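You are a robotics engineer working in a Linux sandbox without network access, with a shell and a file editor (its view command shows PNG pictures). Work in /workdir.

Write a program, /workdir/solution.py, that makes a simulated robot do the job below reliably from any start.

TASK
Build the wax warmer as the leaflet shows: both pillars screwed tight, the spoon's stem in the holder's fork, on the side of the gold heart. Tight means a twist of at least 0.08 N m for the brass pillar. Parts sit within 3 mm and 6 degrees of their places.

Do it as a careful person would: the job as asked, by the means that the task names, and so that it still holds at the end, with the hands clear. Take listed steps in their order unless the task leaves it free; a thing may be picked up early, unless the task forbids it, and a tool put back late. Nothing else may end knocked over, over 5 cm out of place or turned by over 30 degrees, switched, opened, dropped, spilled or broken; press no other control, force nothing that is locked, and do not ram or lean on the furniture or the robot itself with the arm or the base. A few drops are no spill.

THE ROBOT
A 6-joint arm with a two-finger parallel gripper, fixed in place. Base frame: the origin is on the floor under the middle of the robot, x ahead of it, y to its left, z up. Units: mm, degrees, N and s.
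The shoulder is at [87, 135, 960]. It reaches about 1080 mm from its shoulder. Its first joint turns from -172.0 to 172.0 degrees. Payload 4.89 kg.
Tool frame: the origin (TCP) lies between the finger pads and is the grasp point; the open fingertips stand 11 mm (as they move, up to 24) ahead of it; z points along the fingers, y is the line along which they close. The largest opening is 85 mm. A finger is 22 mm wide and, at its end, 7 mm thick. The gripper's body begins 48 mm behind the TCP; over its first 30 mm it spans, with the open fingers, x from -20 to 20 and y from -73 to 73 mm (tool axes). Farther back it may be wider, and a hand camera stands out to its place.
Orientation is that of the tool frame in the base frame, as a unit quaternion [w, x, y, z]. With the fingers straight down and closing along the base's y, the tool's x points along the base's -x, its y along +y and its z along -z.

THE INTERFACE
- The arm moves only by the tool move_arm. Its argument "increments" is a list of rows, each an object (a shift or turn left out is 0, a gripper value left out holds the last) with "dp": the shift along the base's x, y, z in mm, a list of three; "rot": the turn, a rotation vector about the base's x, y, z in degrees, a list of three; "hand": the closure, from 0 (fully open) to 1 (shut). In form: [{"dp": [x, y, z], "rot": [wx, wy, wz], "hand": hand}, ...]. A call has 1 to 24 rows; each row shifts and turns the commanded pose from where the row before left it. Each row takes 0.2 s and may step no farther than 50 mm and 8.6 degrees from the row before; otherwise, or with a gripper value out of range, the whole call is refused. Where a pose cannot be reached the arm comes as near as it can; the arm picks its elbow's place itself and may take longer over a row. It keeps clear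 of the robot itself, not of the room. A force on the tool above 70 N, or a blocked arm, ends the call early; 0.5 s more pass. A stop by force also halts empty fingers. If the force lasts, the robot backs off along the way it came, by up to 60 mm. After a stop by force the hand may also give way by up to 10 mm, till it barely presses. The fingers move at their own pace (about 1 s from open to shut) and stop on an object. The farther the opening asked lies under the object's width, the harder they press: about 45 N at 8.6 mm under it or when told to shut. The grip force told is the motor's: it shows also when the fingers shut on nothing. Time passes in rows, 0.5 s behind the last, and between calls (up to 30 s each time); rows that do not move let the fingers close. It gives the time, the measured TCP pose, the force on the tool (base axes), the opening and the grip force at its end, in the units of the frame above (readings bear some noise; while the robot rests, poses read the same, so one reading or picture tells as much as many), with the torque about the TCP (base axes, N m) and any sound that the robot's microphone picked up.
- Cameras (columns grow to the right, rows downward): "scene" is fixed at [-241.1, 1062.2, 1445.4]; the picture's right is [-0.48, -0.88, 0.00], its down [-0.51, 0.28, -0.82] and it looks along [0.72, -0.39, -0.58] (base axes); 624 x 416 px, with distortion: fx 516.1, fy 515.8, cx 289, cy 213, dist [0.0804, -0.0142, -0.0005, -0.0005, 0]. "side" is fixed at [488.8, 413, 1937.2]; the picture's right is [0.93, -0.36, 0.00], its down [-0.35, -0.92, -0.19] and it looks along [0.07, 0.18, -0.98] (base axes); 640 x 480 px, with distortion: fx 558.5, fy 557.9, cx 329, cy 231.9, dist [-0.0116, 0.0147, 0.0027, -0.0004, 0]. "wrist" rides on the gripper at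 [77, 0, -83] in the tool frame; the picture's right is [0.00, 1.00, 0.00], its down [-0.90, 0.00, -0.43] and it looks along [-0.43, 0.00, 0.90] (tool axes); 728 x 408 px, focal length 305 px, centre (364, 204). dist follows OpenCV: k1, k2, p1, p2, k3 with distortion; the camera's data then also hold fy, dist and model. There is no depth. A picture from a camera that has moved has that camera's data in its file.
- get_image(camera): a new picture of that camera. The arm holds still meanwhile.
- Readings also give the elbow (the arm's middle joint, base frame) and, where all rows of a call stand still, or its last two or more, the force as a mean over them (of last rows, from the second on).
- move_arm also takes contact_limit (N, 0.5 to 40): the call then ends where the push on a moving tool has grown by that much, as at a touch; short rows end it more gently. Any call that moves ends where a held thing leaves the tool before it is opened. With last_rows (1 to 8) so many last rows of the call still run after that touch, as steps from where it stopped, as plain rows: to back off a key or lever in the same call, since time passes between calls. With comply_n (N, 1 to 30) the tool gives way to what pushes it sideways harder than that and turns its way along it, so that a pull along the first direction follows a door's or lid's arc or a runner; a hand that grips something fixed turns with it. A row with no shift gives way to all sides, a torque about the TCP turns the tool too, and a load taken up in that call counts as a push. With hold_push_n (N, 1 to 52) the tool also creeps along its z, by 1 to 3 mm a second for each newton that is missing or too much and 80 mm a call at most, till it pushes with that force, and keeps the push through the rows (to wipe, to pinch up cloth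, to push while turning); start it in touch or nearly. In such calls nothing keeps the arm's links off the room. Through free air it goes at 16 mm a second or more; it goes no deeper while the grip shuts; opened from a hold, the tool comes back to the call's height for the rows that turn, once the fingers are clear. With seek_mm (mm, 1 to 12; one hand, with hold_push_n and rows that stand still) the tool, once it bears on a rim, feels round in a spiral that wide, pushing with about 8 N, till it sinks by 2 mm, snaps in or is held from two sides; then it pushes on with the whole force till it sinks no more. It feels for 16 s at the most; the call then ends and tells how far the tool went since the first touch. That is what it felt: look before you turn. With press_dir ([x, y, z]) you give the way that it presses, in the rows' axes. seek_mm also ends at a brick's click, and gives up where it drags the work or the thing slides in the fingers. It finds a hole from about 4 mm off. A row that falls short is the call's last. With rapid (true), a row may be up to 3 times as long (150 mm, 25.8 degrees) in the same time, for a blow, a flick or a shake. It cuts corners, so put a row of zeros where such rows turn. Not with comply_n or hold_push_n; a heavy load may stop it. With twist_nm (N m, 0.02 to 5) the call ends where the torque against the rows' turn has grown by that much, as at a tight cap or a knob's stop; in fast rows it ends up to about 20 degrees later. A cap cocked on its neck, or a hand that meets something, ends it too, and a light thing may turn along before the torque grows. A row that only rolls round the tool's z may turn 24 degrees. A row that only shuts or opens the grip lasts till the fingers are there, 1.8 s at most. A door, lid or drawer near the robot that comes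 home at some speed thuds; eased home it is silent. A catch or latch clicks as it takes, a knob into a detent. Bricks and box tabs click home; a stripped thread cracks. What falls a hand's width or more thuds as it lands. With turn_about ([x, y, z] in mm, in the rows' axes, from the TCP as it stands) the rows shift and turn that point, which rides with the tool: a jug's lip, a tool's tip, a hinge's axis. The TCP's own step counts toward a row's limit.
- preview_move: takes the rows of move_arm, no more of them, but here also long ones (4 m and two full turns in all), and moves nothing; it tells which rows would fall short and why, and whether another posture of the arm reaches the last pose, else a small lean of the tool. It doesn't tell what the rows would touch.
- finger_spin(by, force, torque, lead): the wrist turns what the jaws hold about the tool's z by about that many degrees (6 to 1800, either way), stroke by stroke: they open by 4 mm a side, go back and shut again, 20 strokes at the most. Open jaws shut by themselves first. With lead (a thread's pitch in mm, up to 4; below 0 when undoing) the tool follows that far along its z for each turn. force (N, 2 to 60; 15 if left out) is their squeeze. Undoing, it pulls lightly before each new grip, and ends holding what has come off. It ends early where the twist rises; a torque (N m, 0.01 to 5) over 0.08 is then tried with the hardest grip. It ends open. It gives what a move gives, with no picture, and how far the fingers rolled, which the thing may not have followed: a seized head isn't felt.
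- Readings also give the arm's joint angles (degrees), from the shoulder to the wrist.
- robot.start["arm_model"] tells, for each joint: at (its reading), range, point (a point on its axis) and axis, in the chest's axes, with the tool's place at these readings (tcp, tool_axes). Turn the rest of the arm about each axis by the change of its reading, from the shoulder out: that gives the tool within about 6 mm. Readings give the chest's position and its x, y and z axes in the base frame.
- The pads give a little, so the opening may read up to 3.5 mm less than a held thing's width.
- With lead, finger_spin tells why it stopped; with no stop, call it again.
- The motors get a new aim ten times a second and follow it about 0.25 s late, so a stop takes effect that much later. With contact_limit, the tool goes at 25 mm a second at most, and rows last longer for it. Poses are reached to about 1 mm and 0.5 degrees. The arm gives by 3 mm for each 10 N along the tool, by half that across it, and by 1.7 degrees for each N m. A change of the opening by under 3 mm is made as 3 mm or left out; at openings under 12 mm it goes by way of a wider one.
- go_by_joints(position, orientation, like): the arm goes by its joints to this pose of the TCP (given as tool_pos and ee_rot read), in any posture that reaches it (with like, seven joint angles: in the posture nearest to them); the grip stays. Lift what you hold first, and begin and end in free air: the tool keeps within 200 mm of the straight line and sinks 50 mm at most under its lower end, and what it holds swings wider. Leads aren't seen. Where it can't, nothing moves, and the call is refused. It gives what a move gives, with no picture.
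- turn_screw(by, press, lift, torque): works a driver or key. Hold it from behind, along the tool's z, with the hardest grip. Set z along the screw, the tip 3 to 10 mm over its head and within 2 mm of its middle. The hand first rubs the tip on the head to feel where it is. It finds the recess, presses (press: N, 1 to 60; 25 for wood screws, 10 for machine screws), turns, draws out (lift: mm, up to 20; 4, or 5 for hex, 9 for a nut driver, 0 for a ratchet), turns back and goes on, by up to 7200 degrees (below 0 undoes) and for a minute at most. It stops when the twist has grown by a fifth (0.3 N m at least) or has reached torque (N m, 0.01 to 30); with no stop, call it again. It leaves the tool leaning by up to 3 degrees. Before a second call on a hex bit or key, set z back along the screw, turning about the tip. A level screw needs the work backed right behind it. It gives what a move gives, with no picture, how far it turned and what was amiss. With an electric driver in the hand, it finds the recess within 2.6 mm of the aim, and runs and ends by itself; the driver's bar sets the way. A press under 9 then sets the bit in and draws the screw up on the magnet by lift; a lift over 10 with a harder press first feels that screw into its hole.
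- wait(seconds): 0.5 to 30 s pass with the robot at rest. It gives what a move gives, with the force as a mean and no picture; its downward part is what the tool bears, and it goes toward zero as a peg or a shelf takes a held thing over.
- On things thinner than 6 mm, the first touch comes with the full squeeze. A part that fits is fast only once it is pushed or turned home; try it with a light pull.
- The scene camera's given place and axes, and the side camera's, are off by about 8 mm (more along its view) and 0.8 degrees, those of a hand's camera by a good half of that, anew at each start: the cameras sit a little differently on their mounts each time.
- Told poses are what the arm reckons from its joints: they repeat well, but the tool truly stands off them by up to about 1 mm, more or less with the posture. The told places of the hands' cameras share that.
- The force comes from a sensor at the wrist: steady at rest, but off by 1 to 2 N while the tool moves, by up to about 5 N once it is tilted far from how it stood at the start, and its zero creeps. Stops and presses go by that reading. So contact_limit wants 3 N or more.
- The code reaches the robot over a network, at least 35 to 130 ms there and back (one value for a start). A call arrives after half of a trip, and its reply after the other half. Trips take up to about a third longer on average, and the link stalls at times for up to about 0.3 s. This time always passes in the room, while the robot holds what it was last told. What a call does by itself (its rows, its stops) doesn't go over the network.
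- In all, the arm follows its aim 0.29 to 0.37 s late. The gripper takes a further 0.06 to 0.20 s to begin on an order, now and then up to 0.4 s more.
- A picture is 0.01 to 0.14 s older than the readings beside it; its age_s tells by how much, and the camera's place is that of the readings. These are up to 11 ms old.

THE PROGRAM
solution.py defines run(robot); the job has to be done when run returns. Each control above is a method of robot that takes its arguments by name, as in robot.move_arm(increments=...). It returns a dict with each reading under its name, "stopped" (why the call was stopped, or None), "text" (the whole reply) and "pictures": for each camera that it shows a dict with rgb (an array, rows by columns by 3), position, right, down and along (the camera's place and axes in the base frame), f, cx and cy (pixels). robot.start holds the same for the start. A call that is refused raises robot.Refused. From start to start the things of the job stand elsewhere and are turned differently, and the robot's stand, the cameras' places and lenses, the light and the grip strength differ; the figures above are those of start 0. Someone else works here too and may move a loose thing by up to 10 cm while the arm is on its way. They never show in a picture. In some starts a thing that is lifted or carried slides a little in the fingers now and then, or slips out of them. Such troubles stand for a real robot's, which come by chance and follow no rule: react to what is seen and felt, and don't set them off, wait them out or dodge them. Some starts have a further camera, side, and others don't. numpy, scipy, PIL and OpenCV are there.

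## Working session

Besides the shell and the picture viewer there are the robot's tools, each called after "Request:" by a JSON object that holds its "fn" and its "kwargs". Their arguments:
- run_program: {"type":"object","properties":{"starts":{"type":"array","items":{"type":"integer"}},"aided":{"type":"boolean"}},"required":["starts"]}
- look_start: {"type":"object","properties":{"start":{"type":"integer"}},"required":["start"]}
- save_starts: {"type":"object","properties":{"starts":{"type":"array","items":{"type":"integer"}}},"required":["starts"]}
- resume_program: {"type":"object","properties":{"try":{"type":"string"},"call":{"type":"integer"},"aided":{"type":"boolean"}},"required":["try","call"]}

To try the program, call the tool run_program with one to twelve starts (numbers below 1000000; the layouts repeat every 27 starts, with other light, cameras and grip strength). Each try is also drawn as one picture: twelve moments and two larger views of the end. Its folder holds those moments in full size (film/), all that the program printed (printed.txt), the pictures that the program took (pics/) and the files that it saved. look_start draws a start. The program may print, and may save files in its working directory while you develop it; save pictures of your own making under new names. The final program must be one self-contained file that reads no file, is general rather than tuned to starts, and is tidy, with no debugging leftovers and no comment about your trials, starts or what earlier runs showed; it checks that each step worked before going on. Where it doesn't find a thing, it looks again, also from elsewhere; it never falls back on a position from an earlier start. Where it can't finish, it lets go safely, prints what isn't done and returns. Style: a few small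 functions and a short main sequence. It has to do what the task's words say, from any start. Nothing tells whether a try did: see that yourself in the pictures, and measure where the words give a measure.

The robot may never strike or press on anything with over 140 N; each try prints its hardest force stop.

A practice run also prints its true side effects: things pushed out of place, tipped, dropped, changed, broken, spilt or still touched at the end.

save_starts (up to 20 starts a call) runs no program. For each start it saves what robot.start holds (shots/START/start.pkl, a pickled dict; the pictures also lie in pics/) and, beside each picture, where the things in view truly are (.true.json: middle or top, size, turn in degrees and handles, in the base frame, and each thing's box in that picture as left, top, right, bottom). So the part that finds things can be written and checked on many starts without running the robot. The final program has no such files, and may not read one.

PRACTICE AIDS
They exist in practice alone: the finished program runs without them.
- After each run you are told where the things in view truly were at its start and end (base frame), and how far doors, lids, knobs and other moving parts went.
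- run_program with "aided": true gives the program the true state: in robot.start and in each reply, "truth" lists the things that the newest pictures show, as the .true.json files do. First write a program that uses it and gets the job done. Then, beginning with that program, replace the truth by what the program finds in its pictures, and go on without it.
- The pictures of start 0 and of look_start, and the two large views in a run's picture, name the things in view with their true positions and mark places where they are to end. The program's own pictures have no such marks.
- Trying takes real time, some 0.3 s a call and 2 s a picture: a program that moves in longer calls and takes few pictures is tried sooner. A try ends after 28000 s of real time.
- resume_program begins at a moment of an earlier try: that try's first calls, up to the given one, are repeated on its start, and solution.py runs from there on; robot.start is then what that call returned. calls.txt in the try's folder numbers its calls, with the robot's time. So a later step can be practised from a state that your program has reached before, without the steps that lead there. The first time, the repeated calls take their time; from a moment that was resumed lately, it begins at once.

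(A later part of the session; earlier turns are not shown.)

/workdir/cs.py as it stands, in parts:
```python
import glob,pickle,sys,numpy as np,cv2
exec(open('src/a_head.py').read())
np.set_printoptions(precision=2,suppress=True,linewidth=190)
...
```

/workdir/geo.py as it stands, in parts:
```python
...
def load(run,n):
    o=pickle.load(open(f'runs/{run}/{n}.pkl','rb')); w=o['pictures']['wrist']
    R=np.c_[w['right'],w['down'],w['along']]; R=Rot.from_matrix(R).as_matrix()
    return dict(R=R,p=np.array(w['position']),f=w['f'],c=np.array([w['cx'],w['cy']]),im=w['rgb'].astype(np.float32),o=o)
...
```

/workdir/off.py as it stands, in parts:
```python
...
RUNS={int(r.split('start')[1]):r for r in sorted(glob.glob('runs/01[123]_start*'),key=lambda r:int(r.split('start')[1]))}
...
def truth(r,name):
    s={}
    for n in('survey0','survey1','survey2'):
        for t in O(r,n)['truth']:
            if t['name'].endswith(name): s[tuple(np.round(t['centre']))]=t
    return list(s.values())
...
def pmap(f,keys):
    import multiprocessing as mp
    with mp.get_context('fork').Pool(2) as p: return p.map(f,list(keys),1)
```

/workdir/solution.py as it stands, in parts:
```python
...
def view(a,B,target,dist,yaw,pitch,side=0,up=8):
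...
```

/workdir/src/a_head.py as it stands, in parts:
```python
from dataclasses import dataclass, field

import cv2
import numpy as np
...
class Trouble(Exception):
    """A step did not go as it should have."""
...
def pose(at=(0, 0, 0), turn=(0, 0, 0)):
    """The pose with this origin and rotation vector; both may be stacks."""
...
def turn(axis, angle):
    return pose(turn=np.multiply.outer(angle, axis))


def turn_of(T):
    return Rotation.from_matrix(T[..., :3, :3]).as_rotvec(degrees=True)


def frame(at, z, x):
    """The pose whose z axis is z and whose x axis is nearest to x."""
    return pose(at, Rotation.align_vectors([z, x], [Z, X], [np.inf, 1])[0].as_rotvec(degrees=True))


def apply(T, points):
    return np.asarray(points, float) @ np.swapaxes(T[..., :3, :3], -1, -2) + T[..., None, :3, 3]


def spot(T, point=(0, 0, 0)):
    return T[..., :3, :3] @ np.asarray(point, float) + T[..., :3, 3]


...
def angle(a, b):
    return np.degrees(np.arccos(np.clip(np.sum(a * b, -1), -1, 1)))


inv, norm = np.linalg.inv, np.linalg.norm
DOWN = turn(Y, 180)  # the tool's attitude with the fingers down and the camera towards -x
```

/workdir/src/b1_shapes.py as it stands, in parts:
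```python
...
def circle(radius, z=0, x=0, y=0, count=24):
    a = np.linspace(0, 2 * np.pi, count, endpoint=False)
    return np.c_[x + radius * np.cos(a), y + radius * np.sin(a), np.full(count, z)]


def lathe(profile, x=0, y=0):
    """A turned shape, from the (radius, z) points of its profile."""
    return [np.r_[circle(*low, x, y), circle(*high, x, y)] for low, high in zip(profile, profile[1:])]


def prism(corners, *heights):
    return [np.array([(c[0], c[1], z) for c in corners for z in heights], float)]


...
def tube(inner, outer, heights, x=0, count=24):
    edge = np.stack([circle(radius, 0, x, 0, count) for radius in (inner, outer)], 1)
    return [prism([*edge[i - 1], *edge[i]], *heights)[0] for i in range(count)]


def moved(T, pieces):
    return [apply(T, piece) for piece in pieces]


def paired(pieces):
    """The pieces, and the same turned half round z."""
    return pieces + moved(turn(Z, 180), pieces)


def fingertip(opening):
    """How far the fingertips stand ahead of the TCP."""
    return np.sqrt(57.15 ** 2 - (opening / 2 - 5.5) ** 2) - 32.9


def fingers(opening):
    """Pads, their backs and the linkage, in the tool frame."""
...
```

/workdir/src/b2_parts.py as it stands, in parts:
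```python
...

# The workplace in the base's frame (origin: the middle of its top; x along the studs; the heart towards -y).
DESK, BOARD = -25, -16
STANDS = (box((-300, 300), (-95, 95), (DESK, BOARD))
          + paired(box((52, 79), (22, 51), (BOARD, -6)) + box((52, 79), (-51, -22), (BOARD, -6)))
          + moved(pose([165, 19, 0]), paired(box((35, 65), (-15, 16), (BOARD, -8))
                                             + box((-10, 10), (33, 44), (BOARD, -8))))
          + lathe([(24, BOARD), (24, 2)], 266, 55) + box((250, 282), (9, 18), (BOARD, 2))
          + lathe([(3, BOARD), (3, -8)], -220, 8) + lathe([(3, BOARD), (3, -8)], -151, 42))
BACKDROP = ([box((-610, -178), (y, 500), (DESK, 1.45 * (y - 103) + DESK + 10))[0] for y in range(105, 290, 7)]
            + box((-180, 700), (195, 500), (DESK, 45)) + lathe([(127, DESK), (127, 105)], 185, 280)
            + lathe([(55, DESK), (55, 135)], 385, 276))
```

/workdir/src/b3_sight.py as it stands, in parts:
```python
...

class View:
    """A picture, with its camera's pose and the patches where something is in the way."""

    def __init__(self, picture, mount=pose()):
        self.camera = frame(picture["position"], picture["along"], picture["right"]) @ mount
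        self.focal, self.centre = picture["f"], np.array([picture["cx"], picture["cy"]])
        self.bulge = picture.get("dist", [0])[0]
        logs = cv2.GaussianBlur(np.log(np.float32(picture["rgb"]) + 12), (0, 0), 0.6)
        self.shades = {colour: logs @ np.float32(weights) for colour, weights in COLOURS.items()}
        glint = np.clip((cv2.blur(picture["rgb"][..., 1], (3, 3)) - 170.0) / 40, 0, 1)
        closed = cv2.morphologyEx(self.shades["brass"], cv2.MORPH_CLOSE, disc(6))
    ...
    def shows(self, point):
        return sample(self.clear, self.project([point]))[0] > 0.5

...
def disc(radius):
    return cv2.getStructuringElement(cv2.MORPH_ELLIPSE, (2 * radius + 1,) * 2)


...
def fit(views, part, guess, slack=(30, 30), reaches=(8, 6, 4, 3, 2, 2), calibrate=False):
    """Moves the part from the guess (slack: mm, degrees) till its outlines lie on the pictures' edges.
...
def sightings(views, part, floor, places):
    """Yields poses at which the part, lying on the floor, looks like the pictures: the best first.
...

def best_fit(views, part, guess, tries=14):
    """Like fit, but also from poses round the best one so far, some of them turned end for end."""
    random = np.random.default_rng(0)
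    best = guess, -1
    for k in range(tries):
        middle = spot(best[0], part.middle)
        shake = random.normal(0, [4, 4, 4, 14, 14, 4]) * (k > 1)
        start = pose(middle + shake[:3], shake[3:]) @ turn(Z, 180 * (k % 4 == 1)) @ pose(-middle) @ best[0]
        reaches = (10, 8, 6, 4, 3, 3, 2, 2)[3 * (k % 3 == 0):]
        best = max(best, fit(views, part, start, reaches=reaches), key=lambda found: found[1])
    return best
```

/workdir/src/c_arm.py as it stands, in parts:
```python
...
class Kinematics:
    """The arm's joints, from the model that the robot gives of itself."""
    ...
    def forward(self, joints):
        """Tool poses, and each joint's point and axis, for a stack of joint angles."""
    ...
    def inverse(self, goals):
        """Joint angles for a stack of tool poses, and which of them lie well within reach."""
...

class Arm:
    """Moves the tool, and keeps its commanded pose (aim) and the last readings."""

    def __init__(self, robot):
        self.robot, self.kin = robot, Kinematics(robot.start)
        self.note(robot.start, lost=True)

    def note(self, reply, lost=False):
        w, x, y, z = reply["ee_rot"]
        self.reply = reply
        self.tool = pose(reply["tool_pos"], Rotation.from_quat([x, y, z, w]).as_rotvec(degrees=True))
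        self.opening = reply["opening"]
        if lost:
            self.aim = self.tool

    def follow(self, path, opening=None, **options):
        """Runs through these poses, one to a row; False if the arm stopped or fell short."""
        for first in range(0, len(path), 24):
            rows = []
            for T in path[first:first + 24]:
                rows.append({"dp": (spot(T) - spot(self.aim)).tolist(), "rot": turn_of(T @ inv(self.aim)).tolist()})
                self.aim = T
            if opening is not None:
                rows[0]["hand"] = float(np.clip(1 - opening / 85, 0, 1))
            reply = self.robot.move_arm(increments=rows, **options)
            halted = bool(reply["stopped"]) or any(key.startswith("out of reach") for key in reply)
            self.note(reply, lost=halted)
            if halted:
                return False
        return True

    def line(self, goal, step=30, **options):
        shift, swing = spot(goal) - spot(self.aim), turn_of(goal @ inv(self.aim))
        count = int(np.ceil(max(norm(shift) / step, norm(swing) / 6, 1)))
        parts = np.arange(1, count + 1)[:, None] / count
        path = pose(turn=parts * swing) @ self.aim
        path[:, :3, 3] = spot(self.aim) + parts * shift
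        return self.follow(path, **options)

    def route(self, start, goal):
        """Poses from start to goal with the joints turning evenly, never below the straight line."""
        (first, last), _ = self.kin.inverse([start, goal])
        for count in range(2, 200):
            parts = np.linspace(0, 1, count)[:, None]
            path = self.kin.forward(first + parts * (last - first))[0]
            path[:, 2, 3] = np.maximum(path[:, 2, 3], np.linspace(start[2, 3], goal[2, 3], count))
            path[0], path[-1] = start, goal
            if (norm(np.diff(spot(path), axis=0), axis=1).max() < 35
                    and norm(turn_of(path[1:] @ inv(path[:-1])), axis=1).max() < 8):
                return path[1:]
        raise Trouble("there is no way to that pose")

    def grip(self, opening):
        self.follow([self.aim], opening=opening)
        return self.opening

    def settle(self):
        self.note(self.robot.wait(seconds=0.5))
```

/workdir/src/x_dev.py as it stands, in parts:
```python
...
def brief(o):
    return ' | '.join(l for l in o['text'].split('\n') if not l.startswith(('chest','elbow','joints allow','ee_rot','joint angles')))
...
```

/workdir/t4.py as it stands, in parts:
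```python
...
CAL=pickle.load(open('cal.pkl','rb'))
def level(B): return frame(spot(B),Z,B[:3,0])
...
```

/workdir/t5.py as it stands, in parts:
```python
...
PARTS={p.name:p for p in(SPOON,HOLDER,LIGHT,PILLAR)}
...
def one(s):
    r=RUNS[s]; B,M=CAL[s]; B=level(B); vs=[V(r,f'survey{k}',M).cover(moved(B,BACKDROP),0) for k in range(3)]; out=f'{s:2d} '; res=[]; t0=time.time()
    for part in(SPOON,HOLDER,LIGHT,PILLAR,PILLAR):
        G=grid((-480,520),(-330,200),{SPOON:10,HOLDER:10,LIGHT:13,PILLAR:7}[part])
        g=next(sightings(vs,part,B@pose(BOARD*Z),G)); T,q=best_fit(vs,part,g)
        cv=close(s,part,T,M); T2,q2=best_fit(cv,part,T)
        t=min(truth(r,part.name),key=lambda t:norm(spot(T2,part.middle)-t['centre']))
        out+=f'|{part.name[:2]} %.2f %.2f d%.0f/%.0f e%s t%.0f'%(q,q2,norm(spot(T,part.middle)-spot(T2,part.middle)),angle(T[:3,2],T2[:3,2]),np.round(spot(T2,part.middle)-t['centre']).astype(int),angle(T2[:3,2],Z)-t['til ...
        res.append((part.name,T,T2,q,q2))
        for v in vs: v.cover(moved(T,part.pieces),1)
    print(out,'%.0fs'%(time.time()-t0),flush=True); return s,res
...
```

View /workdir/v/a.png

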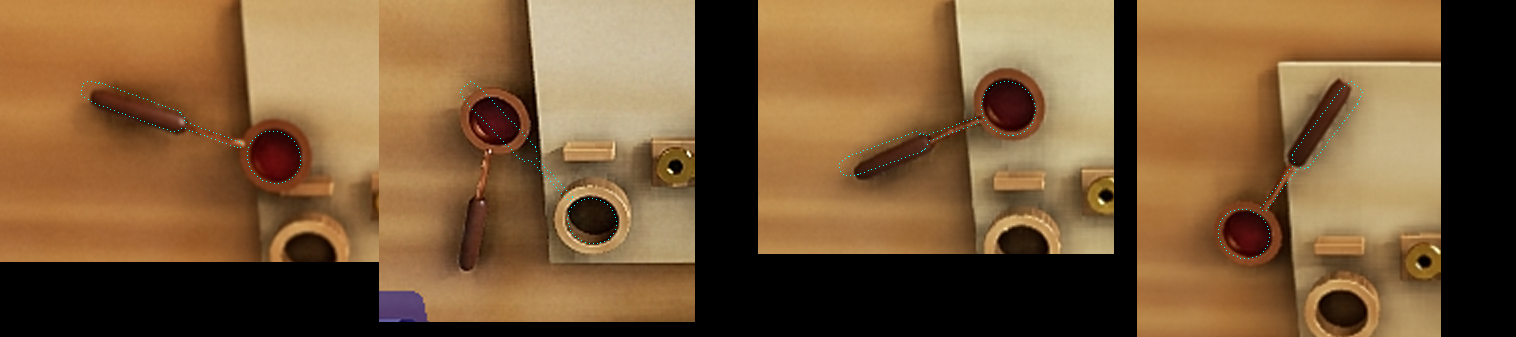

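```bash
cd /workdir; python3 - <<'E'
s=open('src/b3_sight.py').read()
a=s.index('def best_fit')
s=s[:a]+'''def best_fit(views, part, guess, tries=14):
    """Like fit, but also from poses round the best one so far, some of them turned end for end."""
    random = np.random.default_rng(0)
    best, best_support = guess, 0
    for k in range(tries):
        middle = spot(best, part.middle)
        shake = random.normal(0, [4, 4, 4, 14, 14, 4]) * (k > 1)
        start = pose(middle + shake[:3], shake[3:]) @ turn(Z, 180 * (k % 4 == 1)) @ pose(-middle) @ best
        T, support = fit(views, part, start, reaches=(10, 8, 6, 4, 3, 3, 2, 2)[3 * (k % 3 == 0):])
        if support > best_support and abs(T[2, 2] - guess[2, 2]) < 0.7:
            best, best_support = T, support
    return best, best_support


def search(views, part, floor, places):
    """The part's likeliest pose on this floor, and the share of its outline that is borne out."""
    best = None, 0
    for guess in islice(sightings(views, part, floor, places), 8):
        showing = [view for view in views if view.shows(spot(guess, part.middle))] or views
        best = max(best, best_fit(showing, part, guess), key=lambda found: found[1])
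        if best[1] > SURE:
            break
    return best


'''
s=s.replace('''

class View:''','''
SURE, LIKELY = 0.66, 0.5  # shares of an outline that the pictures bear out


class View:''')
open('src/b3_sight.py','w').write(s)

s=open('src/a_head.py').read()
s=s.replace("from dataclasses import dataclass, field\n","from dataclasses import dataclass, field\nfrom itertools import islice, product\n")
s=s.replace("DOWN = turn(Y, 180)  # the tool's attitude with the fingers down and the camera towards -x\n","")
open('src/a_head.py','w').write(s)

s=open('src/b2_parts.py').read()
a=s.index('# The workplace')
s='''# ---------------------------------------------------------------- the parts and the workplace

@dataclass(eq=False)
class Part:
    name: str
    looks: list  # (colour, pieces): outlines that show against their surroundings
    hidden: list = field(default_factory=list)  # pieces that take room but show no sure outline
    rest: np.ndarray = field(default_factory=pose)  # how it lies on a flat top
    round: bool = False  # alike all round its z axis
    width: float = 0  # between the pads
    shut: float = 0  # the opening asked for to hold it
    holds: list = ()  # frames at the middle between the pads: z along the fingers, y across them
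    pitches: tuple = (0,)  # how the fingers may lean about y
    depths: tuple = ()  # how far the fingertips may reach past that middle
    entry: float = 0  # how far above its place it first may touch

    def __post_init__(self):
        self.pieces = [piece for _, pieces in self.looks for piece in pieces] + self.hidden
        self.corners = np.concatenate(self.pieces)
        self.middle = (self.corners.min(0) + self.corners.max(0)) / 2
        self.size = np.ptp(self.corners, axis=0).max()


BASE = Part("base", [
    ("dark", prism(np.concatenate([circle(12, 0, x, y) for x in (-58, 58) for y in (-30.5, 30.5)]), -16, 0)),
    ("bright", paired(lathe([(4, 0), (4, 8), (2.9, 10)], 50))
     + [np.r_[circle(4.6, 0.3, x, -29.7), [(0, -41, 0.3)]] for x in (-4.4, 4.4)])])

LIGHT = Part(
    "tea light", [("pale", [circle(19, 15.5, count=36)])], lathe([(19, 0), (19, 15.5)]), round=True,
    width=38, shut=34.5, pitches=(0, -15, 15), depths=(4.5, 2.5), entry=5,
    holds=[turn(Z, spin) @ frame([0, 0, 11.5], -Z, X) for spin in range(0, 360, 15)])

PILLAR = Part(
    "pillar", [("brass", lathe([(9.3, 0), (9.3, 2.2), (7.5, 5.5), (7.5, 49), (11.4, 52.5), (11.4, 55)])
                + lathe([(3.75, 55), (3.75, 63.3), (2.6, 65)]))], rest=pose([-32, 0, 9.3], 87.7 * Y), round=True,
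    width=15, pitches=range(-40, 41, 10), depths=(7.5, 6, 4.5, 3.2), entry=5,
    holds=[turn(Z, roll) @ frame([0, 0, z], X, side) for z in (27, 21, 33)
           for roll in range(-45, 46, 15) for side in (Z, -Z)])

HOLDER = Part(
    "holder", [("brass", tube(17.7, 24, (0, 5)) + paired(tube(4.5, 11.5, (0, 5), 50, 12) + box((22, 42), (-7, 7), (0, 5)))
                + box((-6.3, 6.3), (-46.5, -22), (0, 5))
                + moved(pose([0, -43.7, 0]), paired(box((3, 6.3), (-2.8, 2.8), (0, 12))))
                + prism([(-5, 22), (5, 22), (-8.8, 32), (8.8, 32), (-5.6, 40.7), (5.6, 40.7), (0, 46.4)], 0, 5))],
    width=48, pitches=range(-24, 25, 12), depths=(8, 6, 4, 1.8), entry=10,
    holds=[turn(Z, spin) @ frame([0, 0, 2.5], -Z, X) for spin in range(45, 360, 90)])

SPOON = Part(
    "spoon", [("red", moved(turn(X, 90), lathe([(1.8, 20), (1.8, 55)])
                            + lathe([(3.7, 55), (6, 58), (6, 104), (4.3, 111)]))), ("wine", [circle(15.6)])],
    lathe([(8, -14), (17, -1.7)]) + lathe([(21, -1.7), (21, 0)]), rest=pose([0, 0, 14], 4 * X),
    width=12, pitches=range(-30, 31, 15), depths=(9, 7, 5, 3.5), entry=13,
    holds=[turn(Y, roll) @ frame([0, y, 0], -Z, side) for y in (-70, -82, -94)
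           for roll in range(-45, 46, 15) for side in (Y, -Y)])

'''+s[a:]
s=s.replace("# The workplace in the base's frame (origin: the middle of its top; x along the studs; the heart towards -y).","# The workplace, from the middle of the base's top: x along the studs, y away from the robot.")
open('src/b2_parts.py','w').write(s)

s=open('src/c_arm.py').read()
a=s.index('class Arm:')
s=s[:a]+'''class Arm:
    """Moves the tool, and keeps its commanded pose (aim) and the last readings."""

    def __init__(self, robot):
        self.robot, self.kin = robot, Kinematics(robot.start)
        self.note(robot.start)

    def note(self, reply):
        w, x, y, z = reply["ee_rot"]
        self.aim = self.tool = pose(reply["tool_pos"], Rotation.from_quat([x, y, z, w]).as_rotvec(degrees=True))
        self.reply, self.opening = reply, reply["opening"]

    def move(self, *goals, step=45, opening=None, **options):
        """Goes through these poses along straight lines; False if the arm stopped or fell short."""
        rows, last = [], self.aim
        for goal in goals:
            shift, swing = spot(goal) - spot(last), turn_of(goal @ inv(last))
            count = int(np.ceil(max(norm(shift) / step, norm(swing) / 8.3, 1)))
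            rows += [{"dp": (shift / count).tolist(), "rot": (swing / count).tolist()}] * count
            last = goal
        if opening is not None:
            rows[0] = {**rows[0], "hand": float(np.clip(1 - opening / 85, 0, 1))}
        for first in range(0, len(rows), 24):
            self.note(self.robot.move_arm(increments=rows[first:first + 24], **options))
            if self.reply["stopped"] or any(key.startswith("out of reach") for key in self.reply):
                say('   halt', brief(self.reply))  #dev
                return False
        self.aim = last
        return True

    def route(self, goal):
        """Poses from the aim to the goal with the joints turning evenly, never below the straight line."""
        (first, last), _ = self.kin.inverse([self.aim, goal])
        for count in range(2, 200):
            path = self.kin.forward(np.linspace(first, last, count))[0]
            path[:, 2, 3] = np.maximum(path[:, 2, 3], np.linspace(self.aim[2, 3], goal[2, 3], count))
            path[0], path[-1] = self.aim, goal
            if (norm(np.diff(spot(path), axis=0), axis=1).max() < 38
                    and norm(turn_of(path[1:] @ inv(path[:-1])), axis=1).max() < 8.2):
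                return path
        raise Trouble("there is no way to that pose")

    def grip(self, opening):
        self.move(self.aim, opening=opening)
        return self.opening

    def settle(self):
        self.note(self.robot.wait(seconds=0.5))


'''
open('src/c_arm.py','w').write(s)
E
cat > src/d_room.py <<'E'
# ---------------------------------------------------------------- room for the hand

CAMERA = frame([77, 0, -84], [-0.431, 0, 0.902], Y)
BODY = (box((-22, 22), (-45, 45), (-100, -45)) + box((63, 100), (-25, 25), (-117, -80))
        + box((-56, 66), (-19, 19), (-121, -82)) + prism(circle(43, count=8), -90, -190))
WRIST = np.concatenate([circle(72 * np.cos(dip), -72 * np.sin(dip), count=10) for dip in (0, 0.6, 1.2)])
MARGINS = {1: 0, 2: 4, 4: 8, 7: 10, 12: 11}  # room round the hand in mm, and what it is worth


def hand(*openings):
    """Points all over the gripper, in the tool frame."""
    pieces = BODY + [piece for opening in openings for piece in fingers(opening)]
    lines = [np.linspace(piece[:, None], piece[None], 6).reshape(-1, 3) for piece in pieces]
    return np.unique(np.concatenate(lines).round(1), axis=0)


def backed(tool, distance=40):
    """The tool drawn back from what it holds: half upwards, half along its fingers."""
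    way = Z - tool[..., :3, 2]
    tool = tool.copy()
    tool[..., :3, 3] += distance * way / norm(way, axis=-1, keepdims=True)
    return tool


class Room:
    """How high things stand round the site, on a millimetre grid, once for each of the margins."""

    def __init__(self, kin, site, pieces):
        self.kin, self.to_grid = kin, pose([750, 600, 0]) @ inv(site)
        heights = np.full((1100, 1500), DESK, np.float32)
        for piece in sorted(moved(self.to_grid, pieces), key=lambda piece: piece[:, 2].max()):
            cv2.fillConvexPoly(heights, cv2.convexHull(np.int32(piece[:, :2].round())), float(piece[:, 2].max()))
        self.heights = {margin: cv2.dilate(heights, disc(margin)) for margin in MARGINS}

    def sunk(self, tools, points):
        """For each margin and tool pose, how deep the points (tool frame) or the wrist lie under the heights."""
        joints = self.kin.forward(self.kin.inverse(tools)[0])[1]
        wrist = (joints[:, 3:5, None] + WRIST).reshape(len(tools), -1, 3)
        x, y, z = apply(self.to_grid, np.concatenate([apply(tools, points), wrist], 1)).T
        cells = np.clip(np.int32(y + 0.5), 0, 1099), np.clip(np.int32(x + 0.5), 0, 1499)
        return np.array([(heights[cells] - z).max(0) for heights in self.heights.values()])

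    def ease(self, tools, points):
        """How well each tool pose would do: roomy and upright is good, and -inf stands for not at all."""
        ease = np.full(len(tools), -np.inf)
        near = np.flatnonzero(self.kin.inverse(tools)[1] & self.kin.inverse(backed(tools))[1])
        for batch in np.array_split(near, len(near) // 200 + 1) if len(near) else []:
            sunk = np.maximum(self.sunk(tools[batch], points), self.sunk(backed(tools[batch], 15), points))
            ease[batch] = np.array([-np.inf, *MARGINS.values()])[np.sum(sunk < -0.5, 0)]
        return ease - (angle(tools[:, :3, 2], -Z) / 30) ** 2

    def plan(self, part, lies, goals):
        """The best way to take the part as it lies to one of the goals: (worth, grasp in its frame, goal)."""
        choices = list(product(part.holds, part.pitches, part.depths))
        grasps = np.array([hold @ turn(Y, pitch) @ pose((depth - fingertip(part.width)) * Z)
                           for hold, pitch, depth in choices])
        worth = np.array([0.8 * depth - 0.15 * norm(spot(hold) - spot(part.holds[0])) for hold, _, depth in choices])
        worth += self.ease(lies @ grasps, hand(part.width, part.width + GAP))
        if part.round:
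            goals = [goal @ turn(Z, spin) for goal in goals for spin in range(0, 360, 15)]
        best, points = (-np.inf, None, None), hand(part.width, part.width + 2 * GAP)
        for k in np.argsort(-worth):
            if worth[k] + max(MARGINS.values()) - (angle(goals[0][:3, :3] @ grasps[k, :3, 2], -Z) / 30) ** 2 > best[0]:
                total = worth[k] + self.ease(np.array(goals) @ grasps[k], points)
                best = max(best, (total.max(), grasps[k], goals[np.argmax(total)]), key=lambda plan: plan[0])
        return best


E
sed -i 's/^MARGINS = /GAP = 11  # how much wider than a part the fingers open to take it\nMARGINS = /' src/d_room.py
cat >> off.py <<'E'
def say(*a): print(*a)
E
cat > t10.py <<'E'
from t5 import *
F=pickle.load(open('fine.pkl','rb'))
GOALS=[(LIGHT,[0,0,-5]),(PILLAR,[50,0,5.5]),(PILLAR,[-50,0,5.5]),(HOLDER,[0,0,55]),(SPOON,[0,0,61.7])]
def tidy(part,T):
    if part is LIGHT and T[2,2]>.99: T=pose(spot(T,part.middle)-part.middle)
    return frame(spot(T),T[:3,2],.01*X-Z) if part.round else T
def one(s):
    kin=Kinematics(pickle.load(open(f'shots/{s}/start.pkl','rb'))); B=level(CAL[s][0]); loose=[(PARTS[n],tidy(PARTS[n],T)) for n,T,T2,_,_ in F[s]]; built=[]; out=f'{s:2d}'; t0=time.time()
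    for part,g in GOALS:
        R=[]
        for i,(p,T) in enumerate(loose):
            if p is not part: continue
            room=Room(kin,B,moved(B,STANDS+BACKDROP+BASE.pieces)+[q for j,(p2,T2) in enumerate(loose+built) if j!=i for q in moved(T2,p2.pieces)])
            R.append((*room.plan(part,T,[B@pose(g)]),i))
        w,G,goal,i=max(R,key=lambda r:r[0]); T=loose.pop(i)[1]; built.append((part,B@pose(g)))
        out+=f' |{part.name[:2]} '+('%4.1f t%2.0f/%2.0f'%(w,angle((T@G)[:3,2],-Z),angle((goal@G)[:3,2],-Z)) if G is not None else '   NONE    ')
    print(out,'%.0fs'%(time.time()-t0),flush=True)
if __name__=='__main__': pmap(one,RUNS)
E
sed -i 's/g=next(sightings(vs,part,B@pose(BOARD\*Z),G)); T,q=best_fit(vs,part,g)/T,q=search(vs,part,B@pose(BOARD*Z),G)/' t5.py; python3 t5.py > t5.out; grep -E '^( 3|18)' t5.out; python3 t10.py
```

```text
 3 |sp 0.97 0.93 d0/1 e[0 2 1] t0|ho 0.80 0.80 d0/1 e[2 3 2] t0|te 0.97 0.93 d0/1 e[0 1 0] t3|pi 0.90 0.97 d2/1 e[-1  1  2] t-1|pi 0.78 0.74 d4/5 e[0 1 2] t1 4s
18 |sp 0.79 0.85 d0/1 e[-1  1  1] t-0|ho 0.82 0.81 d1/0 e[-2  3  1] t-1|te 0.96 0.97 d2/2 e[-2  0  2] t2|pi 0.85 0.93 d1/1 e[-1  0  1] t0|pi 0.64 0.94 d3/3 e[-1  0  1] t-0 6s
 1 |te 25.6 t 0/ 0 |pi 22.2 t19/70 |pi 20.2 t22/60 |ho 20.4 t 1/ 0 |sp 26.2 t10/15 6s
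 0 |te 23.7 t 5/15 |pi    NONE     |pi    NONE     |ho 20.0 t22/24 |sp 26.2 t10/15 8s
 3 |te 24.0 t 0/ 0 |pi 23.3 t25/60 |pi 23.0 t30/60 |ho 23.4 t 1/ 0 |sp 22.1 t25/30 5s
 5 |te 23.7 t 9/15 |pi 21.1 t15/70 |pi 21.1 t17/70 |ho 23.8 t 1/ 0 |sp 21.1 t11/ 0 5s
 4 |te 25.6 t 0/ 0 |pi 20.4 t 6/70 |pi 11.4 t27/70 |ho 21.4 t 1/ 0 |sp 28.2 t 1/ 0 9s
 6 |te 25.6 t 0/ 0 |pi 21.4 t16/70 |pi 16.6 t35/50 |ho 20.4 t 1/ 0 |sp    NONE     4s
 8 |te 25.6 t 0/ 0 |pi 21.1 t28/60 |pi 21.0 t17/70 |ho 19.8 t 1/ 0 |sp 27.9 t 6/15 5s
 7 |te 25.6 t 0/ 0 |pi 22.2 t19/70 |pi    NONE     |ho 18.5 t12/12 |sp    NONE     8s
10 |te 25.6 t 0/ 0 |pi 20.9 t20/70 |pi    NONE     |ho 21.4 t 1/ 0 |sp 24.8 t 2/ 0 3s
 9 |te 24.6 t31/ 0 |pi 21.4 t16/70 |pi 21.0 t23/60 |ho 23.4 t 7/ 0 |sp    NONE     6s
12 |te 25.6 t 0/ 0 |pi 19.8 t18/70 |pi    NONE     |ho 25.1 t 7/ 0 |sp 28.1 t 9/ 0 5s
11 |te 25.6 t 0/ 0 |pi 24.3 t28/50 |pi 19.8 t19/70 |ho 24.6 t 4/12 |sp 25.6 t11/15 6s
13 |te 25.6 t 0/ 0 |pi 22.1 t21/70 |pi 21.0 t18/70 |ho 27.4 t 2/ 0 |sp    NONE     3s
14 |te 24.6 t 0/ 0 |pi 20.8 t27/60 |pi    NONE     |ho 23.4 t 1/ 0 |sp 24.8 t 1/ 0 9s
16 |te    NONE     |pi 23.4 t24/60 |pi 19.0 t11/70 |ho 22.4 t 7/ 0 |sp 15.0 t 4/ 0 4s
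15 |te 25.6 t 0/ 0 |pi 22.8 t33/60 |pi 17.8 t35/70 |ho 21.4 t 2/ 0 |sp 20.1 t16/15 10s
18 |te 25.6 t 0/ 0 |pi 23.4 t24/60 |pi 21.0 t17/70 |ho 19.2 t 8/12 |sp    NONE     5s
17 |te 25.6 t 0/ 0 |pi 21.0 t18/70 |pi 19.8 t19/70 |ho 18.2 t23/24 |sp 26.0 t 5/ 0 6s
20 |te 25.6 t 0/ 0 |pi 22.3 t16/70 |pi    NONE     |ho    NONE     |sp 27.7 t 6/21 5s
19 |te 25.6 t 0/ 0 |pi 21.4 t17/70 |pi    NONE     |ho 20.0 t22/24 |sp 25.6 t10/15 9s
21 |te 24.6 t 0/ 0 |pi 21.7 t18/60 |pi 19.3 t17/60 |ho 21.0 t 5/12 |sp    NONE     4s
22 |te 25.6 t 0/ 0 |pi 21.1 t14/70 |pi 21.1 t21/70 |ho 20.0 t22/24 |sp 24.8 t 2/ 0 5s
23 |te    NONE     |pi  7.0 t15/70 |pi    NONE     |ho 27.4 t 1/ 0 |sp 29.1 t 9/ 0 7s
24 |te 23.5 t15/15 |pi 21.0 t18/70 |pi 19.7 t20/70 |ho 19.8 t 1/ 0 |sp 17.2 t18/15 6s
25 |te 25.6 t 0/ 0 |pi 21.9 t28/60 |pi 21.0 t17/70 |ho 24.5 t12/12 |sp    NONE     5s
```

```bash
cd /workdir; cat > t11.py <<'E'
from t10 import *
def one(s):
    kin=Kinematics(pickle.load(open(f'shots/{s}/start.pkl','rb'))); B=level(CAL[s][0]); loose=[(PARTS[n],tidy(PARTS[n],T)) for n,T,T2,_,_ in F[s]]; built=[]; out=''
    for part,g in GOALS:
        R=[]
        for i,(p,T) in enumerate(loose):
            if p is not part: continue
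            room=Room(kin,B,moved(B,STANDS+BACKDROP+BASE.pieces)+[q for j,(p2,T2) in enumerate(loose+built) if j!=i for q in moved(T2,p2.pieces)])
            R.append((*room.plan(part,T,[B@pose(g)]),i,room))
        w,G,goal,i,room=max(R,key=lambda r:r[0]); T=loose.pop(i)[1]; built.append((part,B@pose(g)))
        if G is None or w<13:
            gr=np.array([h@turn(Y,p)@pose((d-fingertip(part.width))*Z) for h,p,d in product(part.holds,part.pitches,part.depths)])
            ok=kin.inverse(T@gr)[1]; pts=hand(part.width,part.width+GAP); e=room.ease(T@gr,pts); L=inv(B)@T
            sk=room.sunk((T@gr)[ok][:600],pts)[0].min() if ok.any() else 99
            out+=f'{s:2d} {part.name[:5]} w{w:.0f} at {spot(L,part.middle).round()} ax {L[:3,1 if part in(SPOON,HOLDER) else 2]} r{norm(spot(T,part.middle)[:2]-[60,0]):.0f} ik {ok.sum()}/{len(gr)} pick {np.isfinite(e).sum()} best {e.max():.1f} sunk {sk:.1f}\n'
    return out
print(''.join(pmap(one,RUNS)))
E
python3 t11.py
```

```text
 0 pilla w-inf at [-219.   75.   -3.] ax [-0.21  0.98  0.06] r952 ik 424/1512 pick 54 best 10.8 sunk -6.8
 0 pilla w-inf at [-153.   22.   -5.] ax [-0.98  0.22  0.04] r885 ik 864/1512 pick 39 best 10.7 sunk -3.1
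 4 pilla w11 at [-209. -125.  -17.] ax [-0.99  0.01 -0.13] r664 ik 1508/1512 pick 94 best 10.7 sunk -5.1
 6 spoon w-inf at [299.  15. -13.] ax [-0.31 -0.94  0.17] r898 ik 180/840 pick 0 best -inf sunk 0.9
 7 pilla w-inf at [-228.   48.   -5.] ax [-0.03  1.   -0.01] r905 ik 476/1512 pick 74 best 11.0 sunk -8.1
 7 spoon w-inf at [288. -19. -12.] ax [-0.46 -0.88  0.12] r897 ik 184/840 pick 0 best -inf sunk 0.1
 9 spoon w-inf at [318.  20. -19.] ax [-0.03 -1.    0.08] r814 ik 508/840 pick 0 best -inf sunk 0.3
10 pilla w-inf at [-299.   72.   -8.] ax [ 0.96 -0.08  0.28] r1012 ik 188/1512 pick 0 best -inf sunk 4.2
12 pilla w-inf at [-50. 153. -16.] ax [ 0.99 -0.12  0.01] r864 ik 896/1512 pick 6 best 9.7 sunk -0.8
13 spoon w-inf at [326.  35. -15.] ax [ 0.65 -0.76 -0.01] r910 ik 360/840 pick 0 best -inf sunk 4.6
14 pilla w-inf at [-200.  -61.   -5.] ax [-0.33  0.94  0.05] r850 ik 700/1512 pick 89 best 11.0 sunk -7.2
16 tea l w-inf at [-35. 105. -12.] ax [-0.03  0.37  0.93] r962 ik 0/144 pick 0 best -inf sunk 99.0
18 spoon w-inf at [314.  60. -16.] ax [-0.1  -0.99  0.11] r944 ik 72/840 pick 0 best -inf sunk 1.0
19 pilla w-inf at [-196.  -10.   -4.] ax [-0.13  0.99  0.05] r815 ik 759/1512 pick 108 best 11.0 sunk -7.8
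20 pilla w-inf at [-74. 131. -15.] ax [0.89 0.45 0.05] r928 ik 696/1512 pick 46 best 10.8 sunk -4.6
20 holde w-inf at [163. -68. -10.] ax [ 0.03  1.   -0.  ] r735 ik 80/80 pick 0 best -inf sunk -0.3
21 spoon w-inf at [295.  16. -13.] ax [-0.51 -0.85  0.15] r822 ik 277/840 pick 0 best -inf sunk 0.8
23 tea l w-inf at [-31. 102. -11.] ax [-0.04  0.43  0.9 ] r951 ik 0/144 pick 0 best -inf sunk 99.0
23 pilla w7 at [ -44. -117.  -15.] ax [0.98 0.19 0.09] r737 ik 1296/1512 pick 24 best 9.7 sunk -3.4
23 pilla w-inf at [-100.   48.   -5.] ax [0.72 0.69 0.06] r909 ik 757/1512 pick 60 best 9.8 sunk -6.4
25 spoon w-inf at [308. -14. -16.] ax [ 0.06 -0.99  0.09] r776 ik 408/840 pick 0 best -inf sunk 1.3
```

```bash
cd /workdir; python3 - <<'E'
s=open('src/b2_parts.py').read()
a=s.index('@dataclass'); b=s.index('    def __post_init__')
s=s[:a]+'''Grip = namedtuple("Grip", "tools worth width shut")


def grip(width, holds, pitches, depths, shut=0, worth=0):
    """Ways to hold a part where it is this wide, as tool poses in its frame, and what each is worth.

    A hold is a frame midway between the pads, with z along the fingers and y across them; the first lies best.
    The fingers lean about y by a pitch, their tips reach past the hold by a depth, and they close to shut.
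    """
    hold, pitch, depth = map(np.array, zip(*product(holds, pitches, depths)))
    tools = hold @ turn(Y, pitch) @ pose(np.outer(depth - fingertip(width), Z), np.zeros((len(depth), 3)))
    return Grip(tools, worth + 3.5 * np.sqrt(depth) - 0.15 * norm(spot(hold) - spot(holds[0]), axis=1), width, shut)


@dataclass(eq=False)
class Part:
    name: str
    looks: list  # (colour, pieces): outlines that show against their surroundings
    hidden: list = field(default_factory=list)  # pieces that take room but show no sure outline
    rest: np.ndarray = field(default_factory=pose)  # how it lies on a flat top
    round: bool = False  # alike all round its z axis
    entry: float = 0  # how far above its place it may first touch
    grips: list = ()

'''+s[b:]
s=s.replace('''round=True,
    width=38, shut=34.5, pitches=(0, -15, 15), depths=(4.5, 2.5), entry=5,
    holds=[turn(Z, spin) @ frame([0, 0, 11.5], -Z, X) for spin in range(0, 360, 15)])''','''round=True, entry=5,
    grips=[grip(38, [turn(Z, spin) @ frame([0, 0, 11.5], -Z, X) for spin in range(0, 360, 15)],
                range(-45, 46, 15), (4.5, 2.5), shut=34.5)])''')
s=s.replace('''round=True,
    width=15, pitches=range(-40, 41, 10), depths=(7.5, 6, 4.5, 3.2), entry=5,
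    holds=[turn(Z, roll) @ frame([0, 0, z], X, side) for z in (27, 21, 33)
           for roll in range(-45, 46, 15) for side in (Z, -Z)])''','''round=True,
    entry=5, grips=[grip(15, [turn(Z, roll) @ frame([0, 0, z], X, side) for z in (27, 19, 35)
                              for roll in range(-40, 41, 8) for side in (Z, -Z)],
                         range(-40, 41, 10), (7.5, 6, 4.5, 3.2, 2))])''')
s=s.replace('''    width=48, pitches=range(-24, 25, 12), depths=(8, 6, 4, 1.8), entry=10,
    holds=[turn(Z, spin) @ frame([0, 0, 2.5], -Z, X) for spin in range(45, 360, 90)])''','''    entry=10, grips=[grip(48, [turn(Z, spin) @ frame([0, 0, 2.5], -Z, X) for spin in range(45, 360, 90)],
                          range(-24, 25, 8), (6, 4, 2, 1))])''')
s=s.replace('''4 * X),
    width=12, pitches=range(-30, 31, 15), depths=(9, 7, 5, 3.5), entry=13,
    holds=[turn(Y, roll) @ frame([0, y, 0], -Z, side) for y in (-70, -82, -94)
           for roll in range(-45, 46, 15) for side in (Y, -Y)])''','''4 * X), entry=13,
    grips=[grip(12, [turn(Y, roll) @ frame([0, y, 0], -Z, side) for y in (-68, -80, -92)
                     for roll in range(-48, 49, 12) for side in (Y, -Y)], range(-30, 31, 10), (7, 5, 3.5, 2.3)),
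           grip(42, [turn(Z, spin) @ frame([0, 0, -0.8], -Z, side) for spin in range(-45, 46, 15) for side in (Y, -Y)],
                range(-40, 41, 10), (6, 4, 2.5), worth=-5)])''')
open('src/b2_parts.py','w').write(s)
s=open('src/a_head.py').read()
s="from collections import namedtuple\n"+s
open('src/a_head.py','w').write(s)
s=open('src/d_room.py').read()
s=s.replace("GAP = 11  # how much wider than a part the fingers open to take it\n","GAPS = {11: 0, 5: -5}  # how much wider than a part the fingers open to take it, and what that is worth\nRELEASE = 22  # and to let it go\n")
s=s.replace("and what it is worth\n","and what it is worth\nPlan = namedtuple(\"Plan\", \"worth grasp goal grip opening\", defaults=[None] * 4)\n")
a=s.index('    def sunk')
s=s[:a]+'''    def sunk(self, points, margin):
        """For each of a stack of point sets, how deep it lies under the heights."""
        x, y, z = apply(self.to_grid, points).T
        return np.max(self.heights[margin][np.int32(y + 0.5).clip(0, 1099), np.int32(x + 0.5).clip(0, 1499)] - z, 0)

    def body(self, tools, points):
        """The points (tool frame) and the wrist at each tool pose, and whether the arm gets there."""
        joints, reached = self.kin.inverse(tools)
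        wrist = (self.kin.forward(joints)[1][:, 3:5, None] + WRIST).reshape(len(tools), -1, 3)
        return np.concatenate([apply(tools, points), wrist], 1), reached

    def ease(self, tools, points):
        """How well each tool pose would do: roomy and upright is good, and -inf stands for not at all."""
        ease = np.full(len(tools), -np.inf)
        free = np.flatnonzero(self.sunk(apply(tools, points[points[:, 2] > 5]), 1) < 0)
        for batch in np.array_split(free, len(free) // 200 + 1) if len(free) else []:
            (low, reached), (high, left) = (self.body(T, points) for T in (tools[batch], backed(tools[batch])))
            swept = np.concatenate([low, 0.7 * low + 0.3 * high], 1)
            for margin, worth in MARGINS.items():
                ease[batch[reached & left & (self.sunk(swept, margin) < 0)]] = worth
        return ease - lean(tools)

    def plan(self, part, lies, goals):
        """The best way to take the part, as it lies, to one of the goals."""
        goals = np.array([goal @ turn(Z, spin) for goal in goals for spin in range(0, 360, 15 if part.round else 360)])
        best = Plan(-np.inf)
        for grip, gap in product(part.grips, GAPS):
            worth = grip.worth + GAPS[gap] + self.ease(lies @ grip.tools, hand(grip.width, grip.width + gap))
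            points = hand(grip.width, grip.width + RELEASE)
            for k in np.argsort(-worth)[:80]:
                if worth[k] + max(MARGINS.values()) - lean(goals @ grip.tools[k]).min() > best.worth:
                    total = worth[k] + self.ease(goals @ grip.tools[k], points)
                    if total.max() > best.worth:
                        best = Plan(total.max(), grip.tools[k], goals[np.argmax(total)], grip, grip.width + gap)
        return best


'''
s=s.replace('''class Room:''','''def lean(tools):
    return (angle(tools[..., :3, 2], -Z) / 25) ** 2


class Room:''')
open('src/d_room.py','w').write(s)
E
cat > t10.py <<'E'
from t5 import *
F=pickle.load(open('fine.pkl','rb'))
GOALS=[(LIGHT,[0,0,-5]),(PILLAR,[50,0,5.5]),(PILLAR,[-50,0,5.5]),(HOLDER,[0,0,55]),(SPOON,[0,0,61.7])]
def tidy(part,T):
    if part is LIGHT and T[2,2]>.99: T=pose(spot(T,part.middle)-part.middle)
    return frame(spot(T),T[:3,2],.01*X-Z) if part.round else T
def desc(p,T,part): 
    dep=(p.grip.worth[np.argmin(np.abs(p.grip.tools-p.grasp).sum((1,2)))])
    return '%4.1f t%2.0f/%2.0f o%d'%(p.worth,angle((T@p.grasp)[:3,2],-Z),angle((p.goal@p.grasp)[:3,2],-Z),p.opening) if p.grasp is not None else 'NONE'
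def one(s):
    kin=Kinematics(pickle.load(open(f'shots/{s}/start.pkl','rb'))); B=level(CAL[s][0]); loose=[(PARTS[n],tidy(PARTS[n],T)) for n,T,T2,_,_ in F[s]]; built=[]; out=f'{s:2d}'; t0=time.time()
    for part,g in GOALS:
        R=[]
        for i,(p,T) in enumerate(loose):
            if p is not part: continue
            room=Room(kin,B,moved(B,STANDS+BACKDROP+BASE.pieces)+[q for j,(p2,T2) in enumerate(loose+built) if j!=i for q in moved(T2,p2.pieces)])
            R.append((room.plan(part,T,[B@pose(g)]),i,room))
        p,i,room=max(R,key=lambda r:r[0].worth); T=loose.pop(i)[1]; built.append((part,B@pose(g)))
        if p.worth<15:
            out+=f' |{part.name[:2]} '+(desc(p,T,part) if p.grasp is not None else 'NONE')
            st=B@pose([0,-200,DESK])@turn(Z,-90*(part is PILLAR))@part.rest
            p=room.plan(part,T,[st]); out+=' stage '+(desc(p,T,part) if p.grasp is not None else 'NONE')
            p=room.plan(part,tidy(part,st),[B@pose(g)]); out+=' then %.0f'%p.worth
    print(out,'%.0fs'%(time.time()-t0),flush=True)
if __name__=='__main__': pmap(one,RUNS)
E
python3 t10.py
```

```text
 1 8s
 3 9s
 0 |pi NONE stage 29.9 t15/14 o26 then 22 25s
 5 7s
 4 |pi NONE stage 29.5 t 7/ 2 o26 then 22 20s
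 6 |sp NONE stage 25.5 t 3/ 6 o53 then 30 7s
 8 8s
 9 8s
 7 |pi NONE stage 31.6 t 1/ 2 o26 then 22 |sp NONE stage 25.5 t 3/ 6 o53 then 30 24s
10 |pi NONE stage NONE then 22 9s
11 7s
12 5s
13 |sp  9.0 t21/20 o17 stage 25.5 t 2/ 4 o53 then 30 9s
14 |pi NONE stage 29.0 t16/ 3 o26 then 22 21s
16 |te NONE stage 25.0 t27/45 o49 then 29 7s
15 |pi NONE stage 31.3 t 2/12 o26 then 22 23s
17 7s
18 |sp  8.5 t16/41 o17 stage 19.3 t26/27 o53 then 30 8s
19 13s
21 6s
20 |pi NONE stage 28.9 t13/12 o26 then 22 16s
22 9s
24 8s
23 |te NONE stage 25.6 t19/45 o49 then 29 |pi 14.1 t22/70 o26 stage 27.8 t17/ 3 o26 then 22 |pi NONE stage 29.4 t 3/ 2 o26 then 22 21s
25 7s
```

```bash
cd /workdir; python3 - <<'E'
s=open('src/d_room.py').read()
s=s.replace('''            for k in np.argsort(-worth)[:80]:
                if worth[k] + max(MARGINS.values()) - lean(goals @ grip.tools[k]).min() > best.worth:
''','''            hope = worth + max(MARGINS.values()) - lean(goals[:, None] @ grip.tools).min(0)
            for k in np.argsort(-hope)[:30]:
                if hope[k] > best.worth:
''')
s=s.replace('''    return (angle(tools[..., :3, 2], -Z) / 25) ** 2''','''    """What it costs to have the fingers lean from the vertical."""
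    tilt = angle(tools[..., :3, 2], -Z)
    return np.where(tilt < 75, (tilt / 25) ** 2, np.inf)''')
open('src/d_room.py','w').write(s)
E
cat > t11.py <<'E'
from t10 import *
s=10; kin=Kinematics(pickle.load(open(f'shots/{s}/start.pkl','rb'))); B=level(CAL[s][0])
print([(n,spot(inv(B)@T,PARTS[n].middle).round(),(inv(B)@T)[:3,2]) for n,T,_,_,_ in F[s] if n=='pillar'],[(spot(inv(B),t['centre']),t['tilt']) for t in truth(RUNS[s],'pillar')])
T=tidy(PILLAR,[T for n,T,_,_,_ in F[s] if n=='pillar' and spot(inv(B)@T)[0]<-280][0]); room=Room(kin,B,moved(B,STANDS+BACKDROP+BASE.pieces))
g=PILLAR.grips[0]; tools=T@g.tools; ok=kin.inverse(tools)[1]; ok2=kin.inverse(backed(tools))[1]; print(ok.sum(),(ok&ok2).sum())
P=list(product([(z,r,sd) for z in (27,19,35) for r in range(-40,41,8) for sd in(1,-1)],range(-40,41,10),(7.5,6,4.5,3.2,2)))
pts=hand(15,20); k=np.flatnonzero(ok); W=room.body(tools[k],pts)[0]; x,y,z=apply(room.to_grid,W).T; d=room.heights[1][np.int32(y+.5),np.int32(x+.5)]-z
for j in np.argsort(d.max(0))[:8]:
    i=d[:,j].argmax(); print(P[k[j]],ok2[k[j]],d[i,j].round(1),pts[i] if i<len(pts) else 'wrist',spot(inv(B),W[j,i]).round())
cv2.imwrite('v/a.png',np.hstack([cv2.resize(V(RUNS[s],'survey0').rgb[120:300,330:560,::-1],None,fx=2,fy=2),cv2.resize(V(RUNS[s],'pillar0_0').rgb[60:300,280:560,::-1],None,fx=1.5,fy=1.5)]))
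E
python3 t11.py
```

```text
[('pillar', array([-299.,   72.,   -8.]), array([ 0.96, -0.08,  0.28])), ('pillar', array([-126., -144.,  -15.]), array([ 0.99,  0.14, -0.  ]))] [(array([-127.77, -145.42,  -16.4 ]), 86), (array([-300.33,   72.35,   -9.4 ]), 74)]
299 299
((35, 24, 1), -20, 2) True 0.2 [11.  17.  24.1] [-285.   58.  -16.]
((35, 16, -1), 40, 2) True 1.7 [-11.  -17.   24.1] [-287.   57.  -18.]
((35, 16, 1), -40, 2) True 1.7 [11.  17.  24.1] [-287.   57.  -18.]
((35, 32, -1), 20, 2) True 1.8 [-11.  -17.   24.1] [-284.   60.  -18.]
((35, 32, 1), -20, 2) True 1.8 [11.  17.  24.1] [-284.   60.  -18.]
((35, 24, -1), 30, 2) True 1.9 [-11.  -17.   24.1] [-286.   59.  -18.]
((35, 24, 1), -30, 2) True 1.9 [11.  17.  24.1] [-286.   59.  -18.]
((35, 32, 1), -10, 2) True 2.0 [-2.2 17.  24.1] [-297.   59.  -18.]
```

View /workdir/v/a.png

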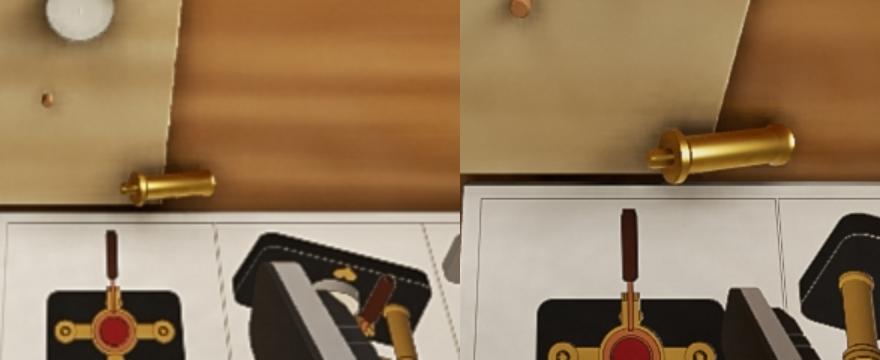

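```bash
cd /workdir; cat > t11.py <<'E'
from t10 import *
s=10; kin=Kinematics(pickle.load(open(f'shots/{s}/start.pkl','rb'))); B=level(CAL[s][0])
T=tidy(PILLAR,[T for n,T,_,_,_ in F[s] if n=='pillar' and spot(inv(B)@T)[0]<-280][0]); room=Room(kin,B,moved(B,STANDS+BACKDROP+BASE.pieces))
for zz,w in((12,17),(16,15),(19,15),(41,15),(53,22.8)):
    g=grip(w,[turn(Z,r)@frame([0,0,zz],X,Z) for r in range(-40,41,4)],range(-60,61,5),(3,)); tools=T@g.tools; ok=kin.inverse(tools)[1]
    P=list(product(range(-40,41,4),range(-60,61,5)))
    pts=hand(w,w+5); k=np.flatnonzero(ok); W=room.body(tools[k],pts)[0]; x,y,z=apply(room.to_grid,W).T; d=room.heights[1][np.int32(y+.5),np.int32(x+.5)]-z
    for j in np.argsort(d.max(0))[:3]:
        i=d[:,j].argmax(); print(zz,P[k[j]],d[i,j].round(1),pts[i] if i<len(pts) else 'wrist',spot(inv(B),W[j,i]).round(),kin.inverse(tools[k[j]][None])[0].round())
E
python3 t11.py; grep -n "reach" runs/003_start2/printed.txt | head -5 | cut -c1-300
```

```text
12 (24, -30) 0.6 [11. 18. 24.] [-308.   60.  -26.] [[ 62.  81.  19. 126.  84. -76.]]
12 (32, -20) 0.7 [11. 18. 24.] [-306.   61.  -26.] [[ 65.  80.  24. 134.  97. -77.]]
12 (28, -25) 0.7 [11. 18. 24.] [-307.   61.  -26.] [[ 64.  80.  22. 130.  91. -77.]]
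16 (28, -20) -1.7 [11.  17.  24.1] [-303.   61.  -23.] [[ 65.  82.  17. 126.  96. -76.]]
16 (20, -35) -0.9 [11.  17.  24.1] [-305.   60.  -24.] [[ 60.  82.  16. 121.  78. -76.]]
16 (28, -25) -0.9 [11.  17.  24.1] [-303.   61.  -24.] [[ 64.  79.  24. 131.  90. -77.]]
19 (20, -35) 3.2 [11.  23.5 17.1] [-300.   51.  -19.] [[ 60.  82.  17. 122.  78. -77.]]
19 (16, -45) 3.7 [11.  23.5 17.1] [-300.   51.  -20.] [[ 57.  83.  17. 121.  66. -77.]]
19 (20, -40) 4.1 [11.  23.5 17.1] [-300.   52.  -20.] [[ 59.  80.  22. 126.  72. -78.]]
41 (24, -20) -0.6 [11.  17.  24.1] [-279.   58.  -15.] [[ 63.  80.  19. 122.  94. -75.]]
41 (16, -35) 0.2 [11.  17.  24.1] [-281.   57.  -16.] [[ 59.  81.  16. 117.  76. -76.]]
41 (28, -20) 0.2 [11.  17.  24.1] [-279.   59.  -16.] [[ 64.  77.  27. 131.  95. -77.]]
53 (20, -25) -2.9 [11.  20.9 23.6] [-268.   52.  -13.] [[ 61.  79.  20. 119.  88. -76.]]
53 (24, -20) -2.7 [11.  20.9 23.6] [-268.   53.  -13.] [[ 63.  78.  23. 124.  94. -76.]]
53 (16, -35) -2.4 [11.  20.9 23.6] [-270.   52.  -14.] [[ 58.  79.  21. 118.  76. -77.]]
11:out of reach, approached as far as the arm can: row 8 (row 8: joint 3 at its end (1 is at the shoulder); short by 19.0 mm and 3.0 degrees)
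15:dict_keys(['stopped', 'text', 'time', 'tool_pos', 'ee_rot', 'force', 'wrist_torque', 'opening', 'finger_force', 'joint angles', 'elbow', 'out of reach, approached as far as the arm can', "joints allow a turn about the tool's z of", 'chest position', 'chest axes', 'truth', 'pictures']) dict_keys([
```

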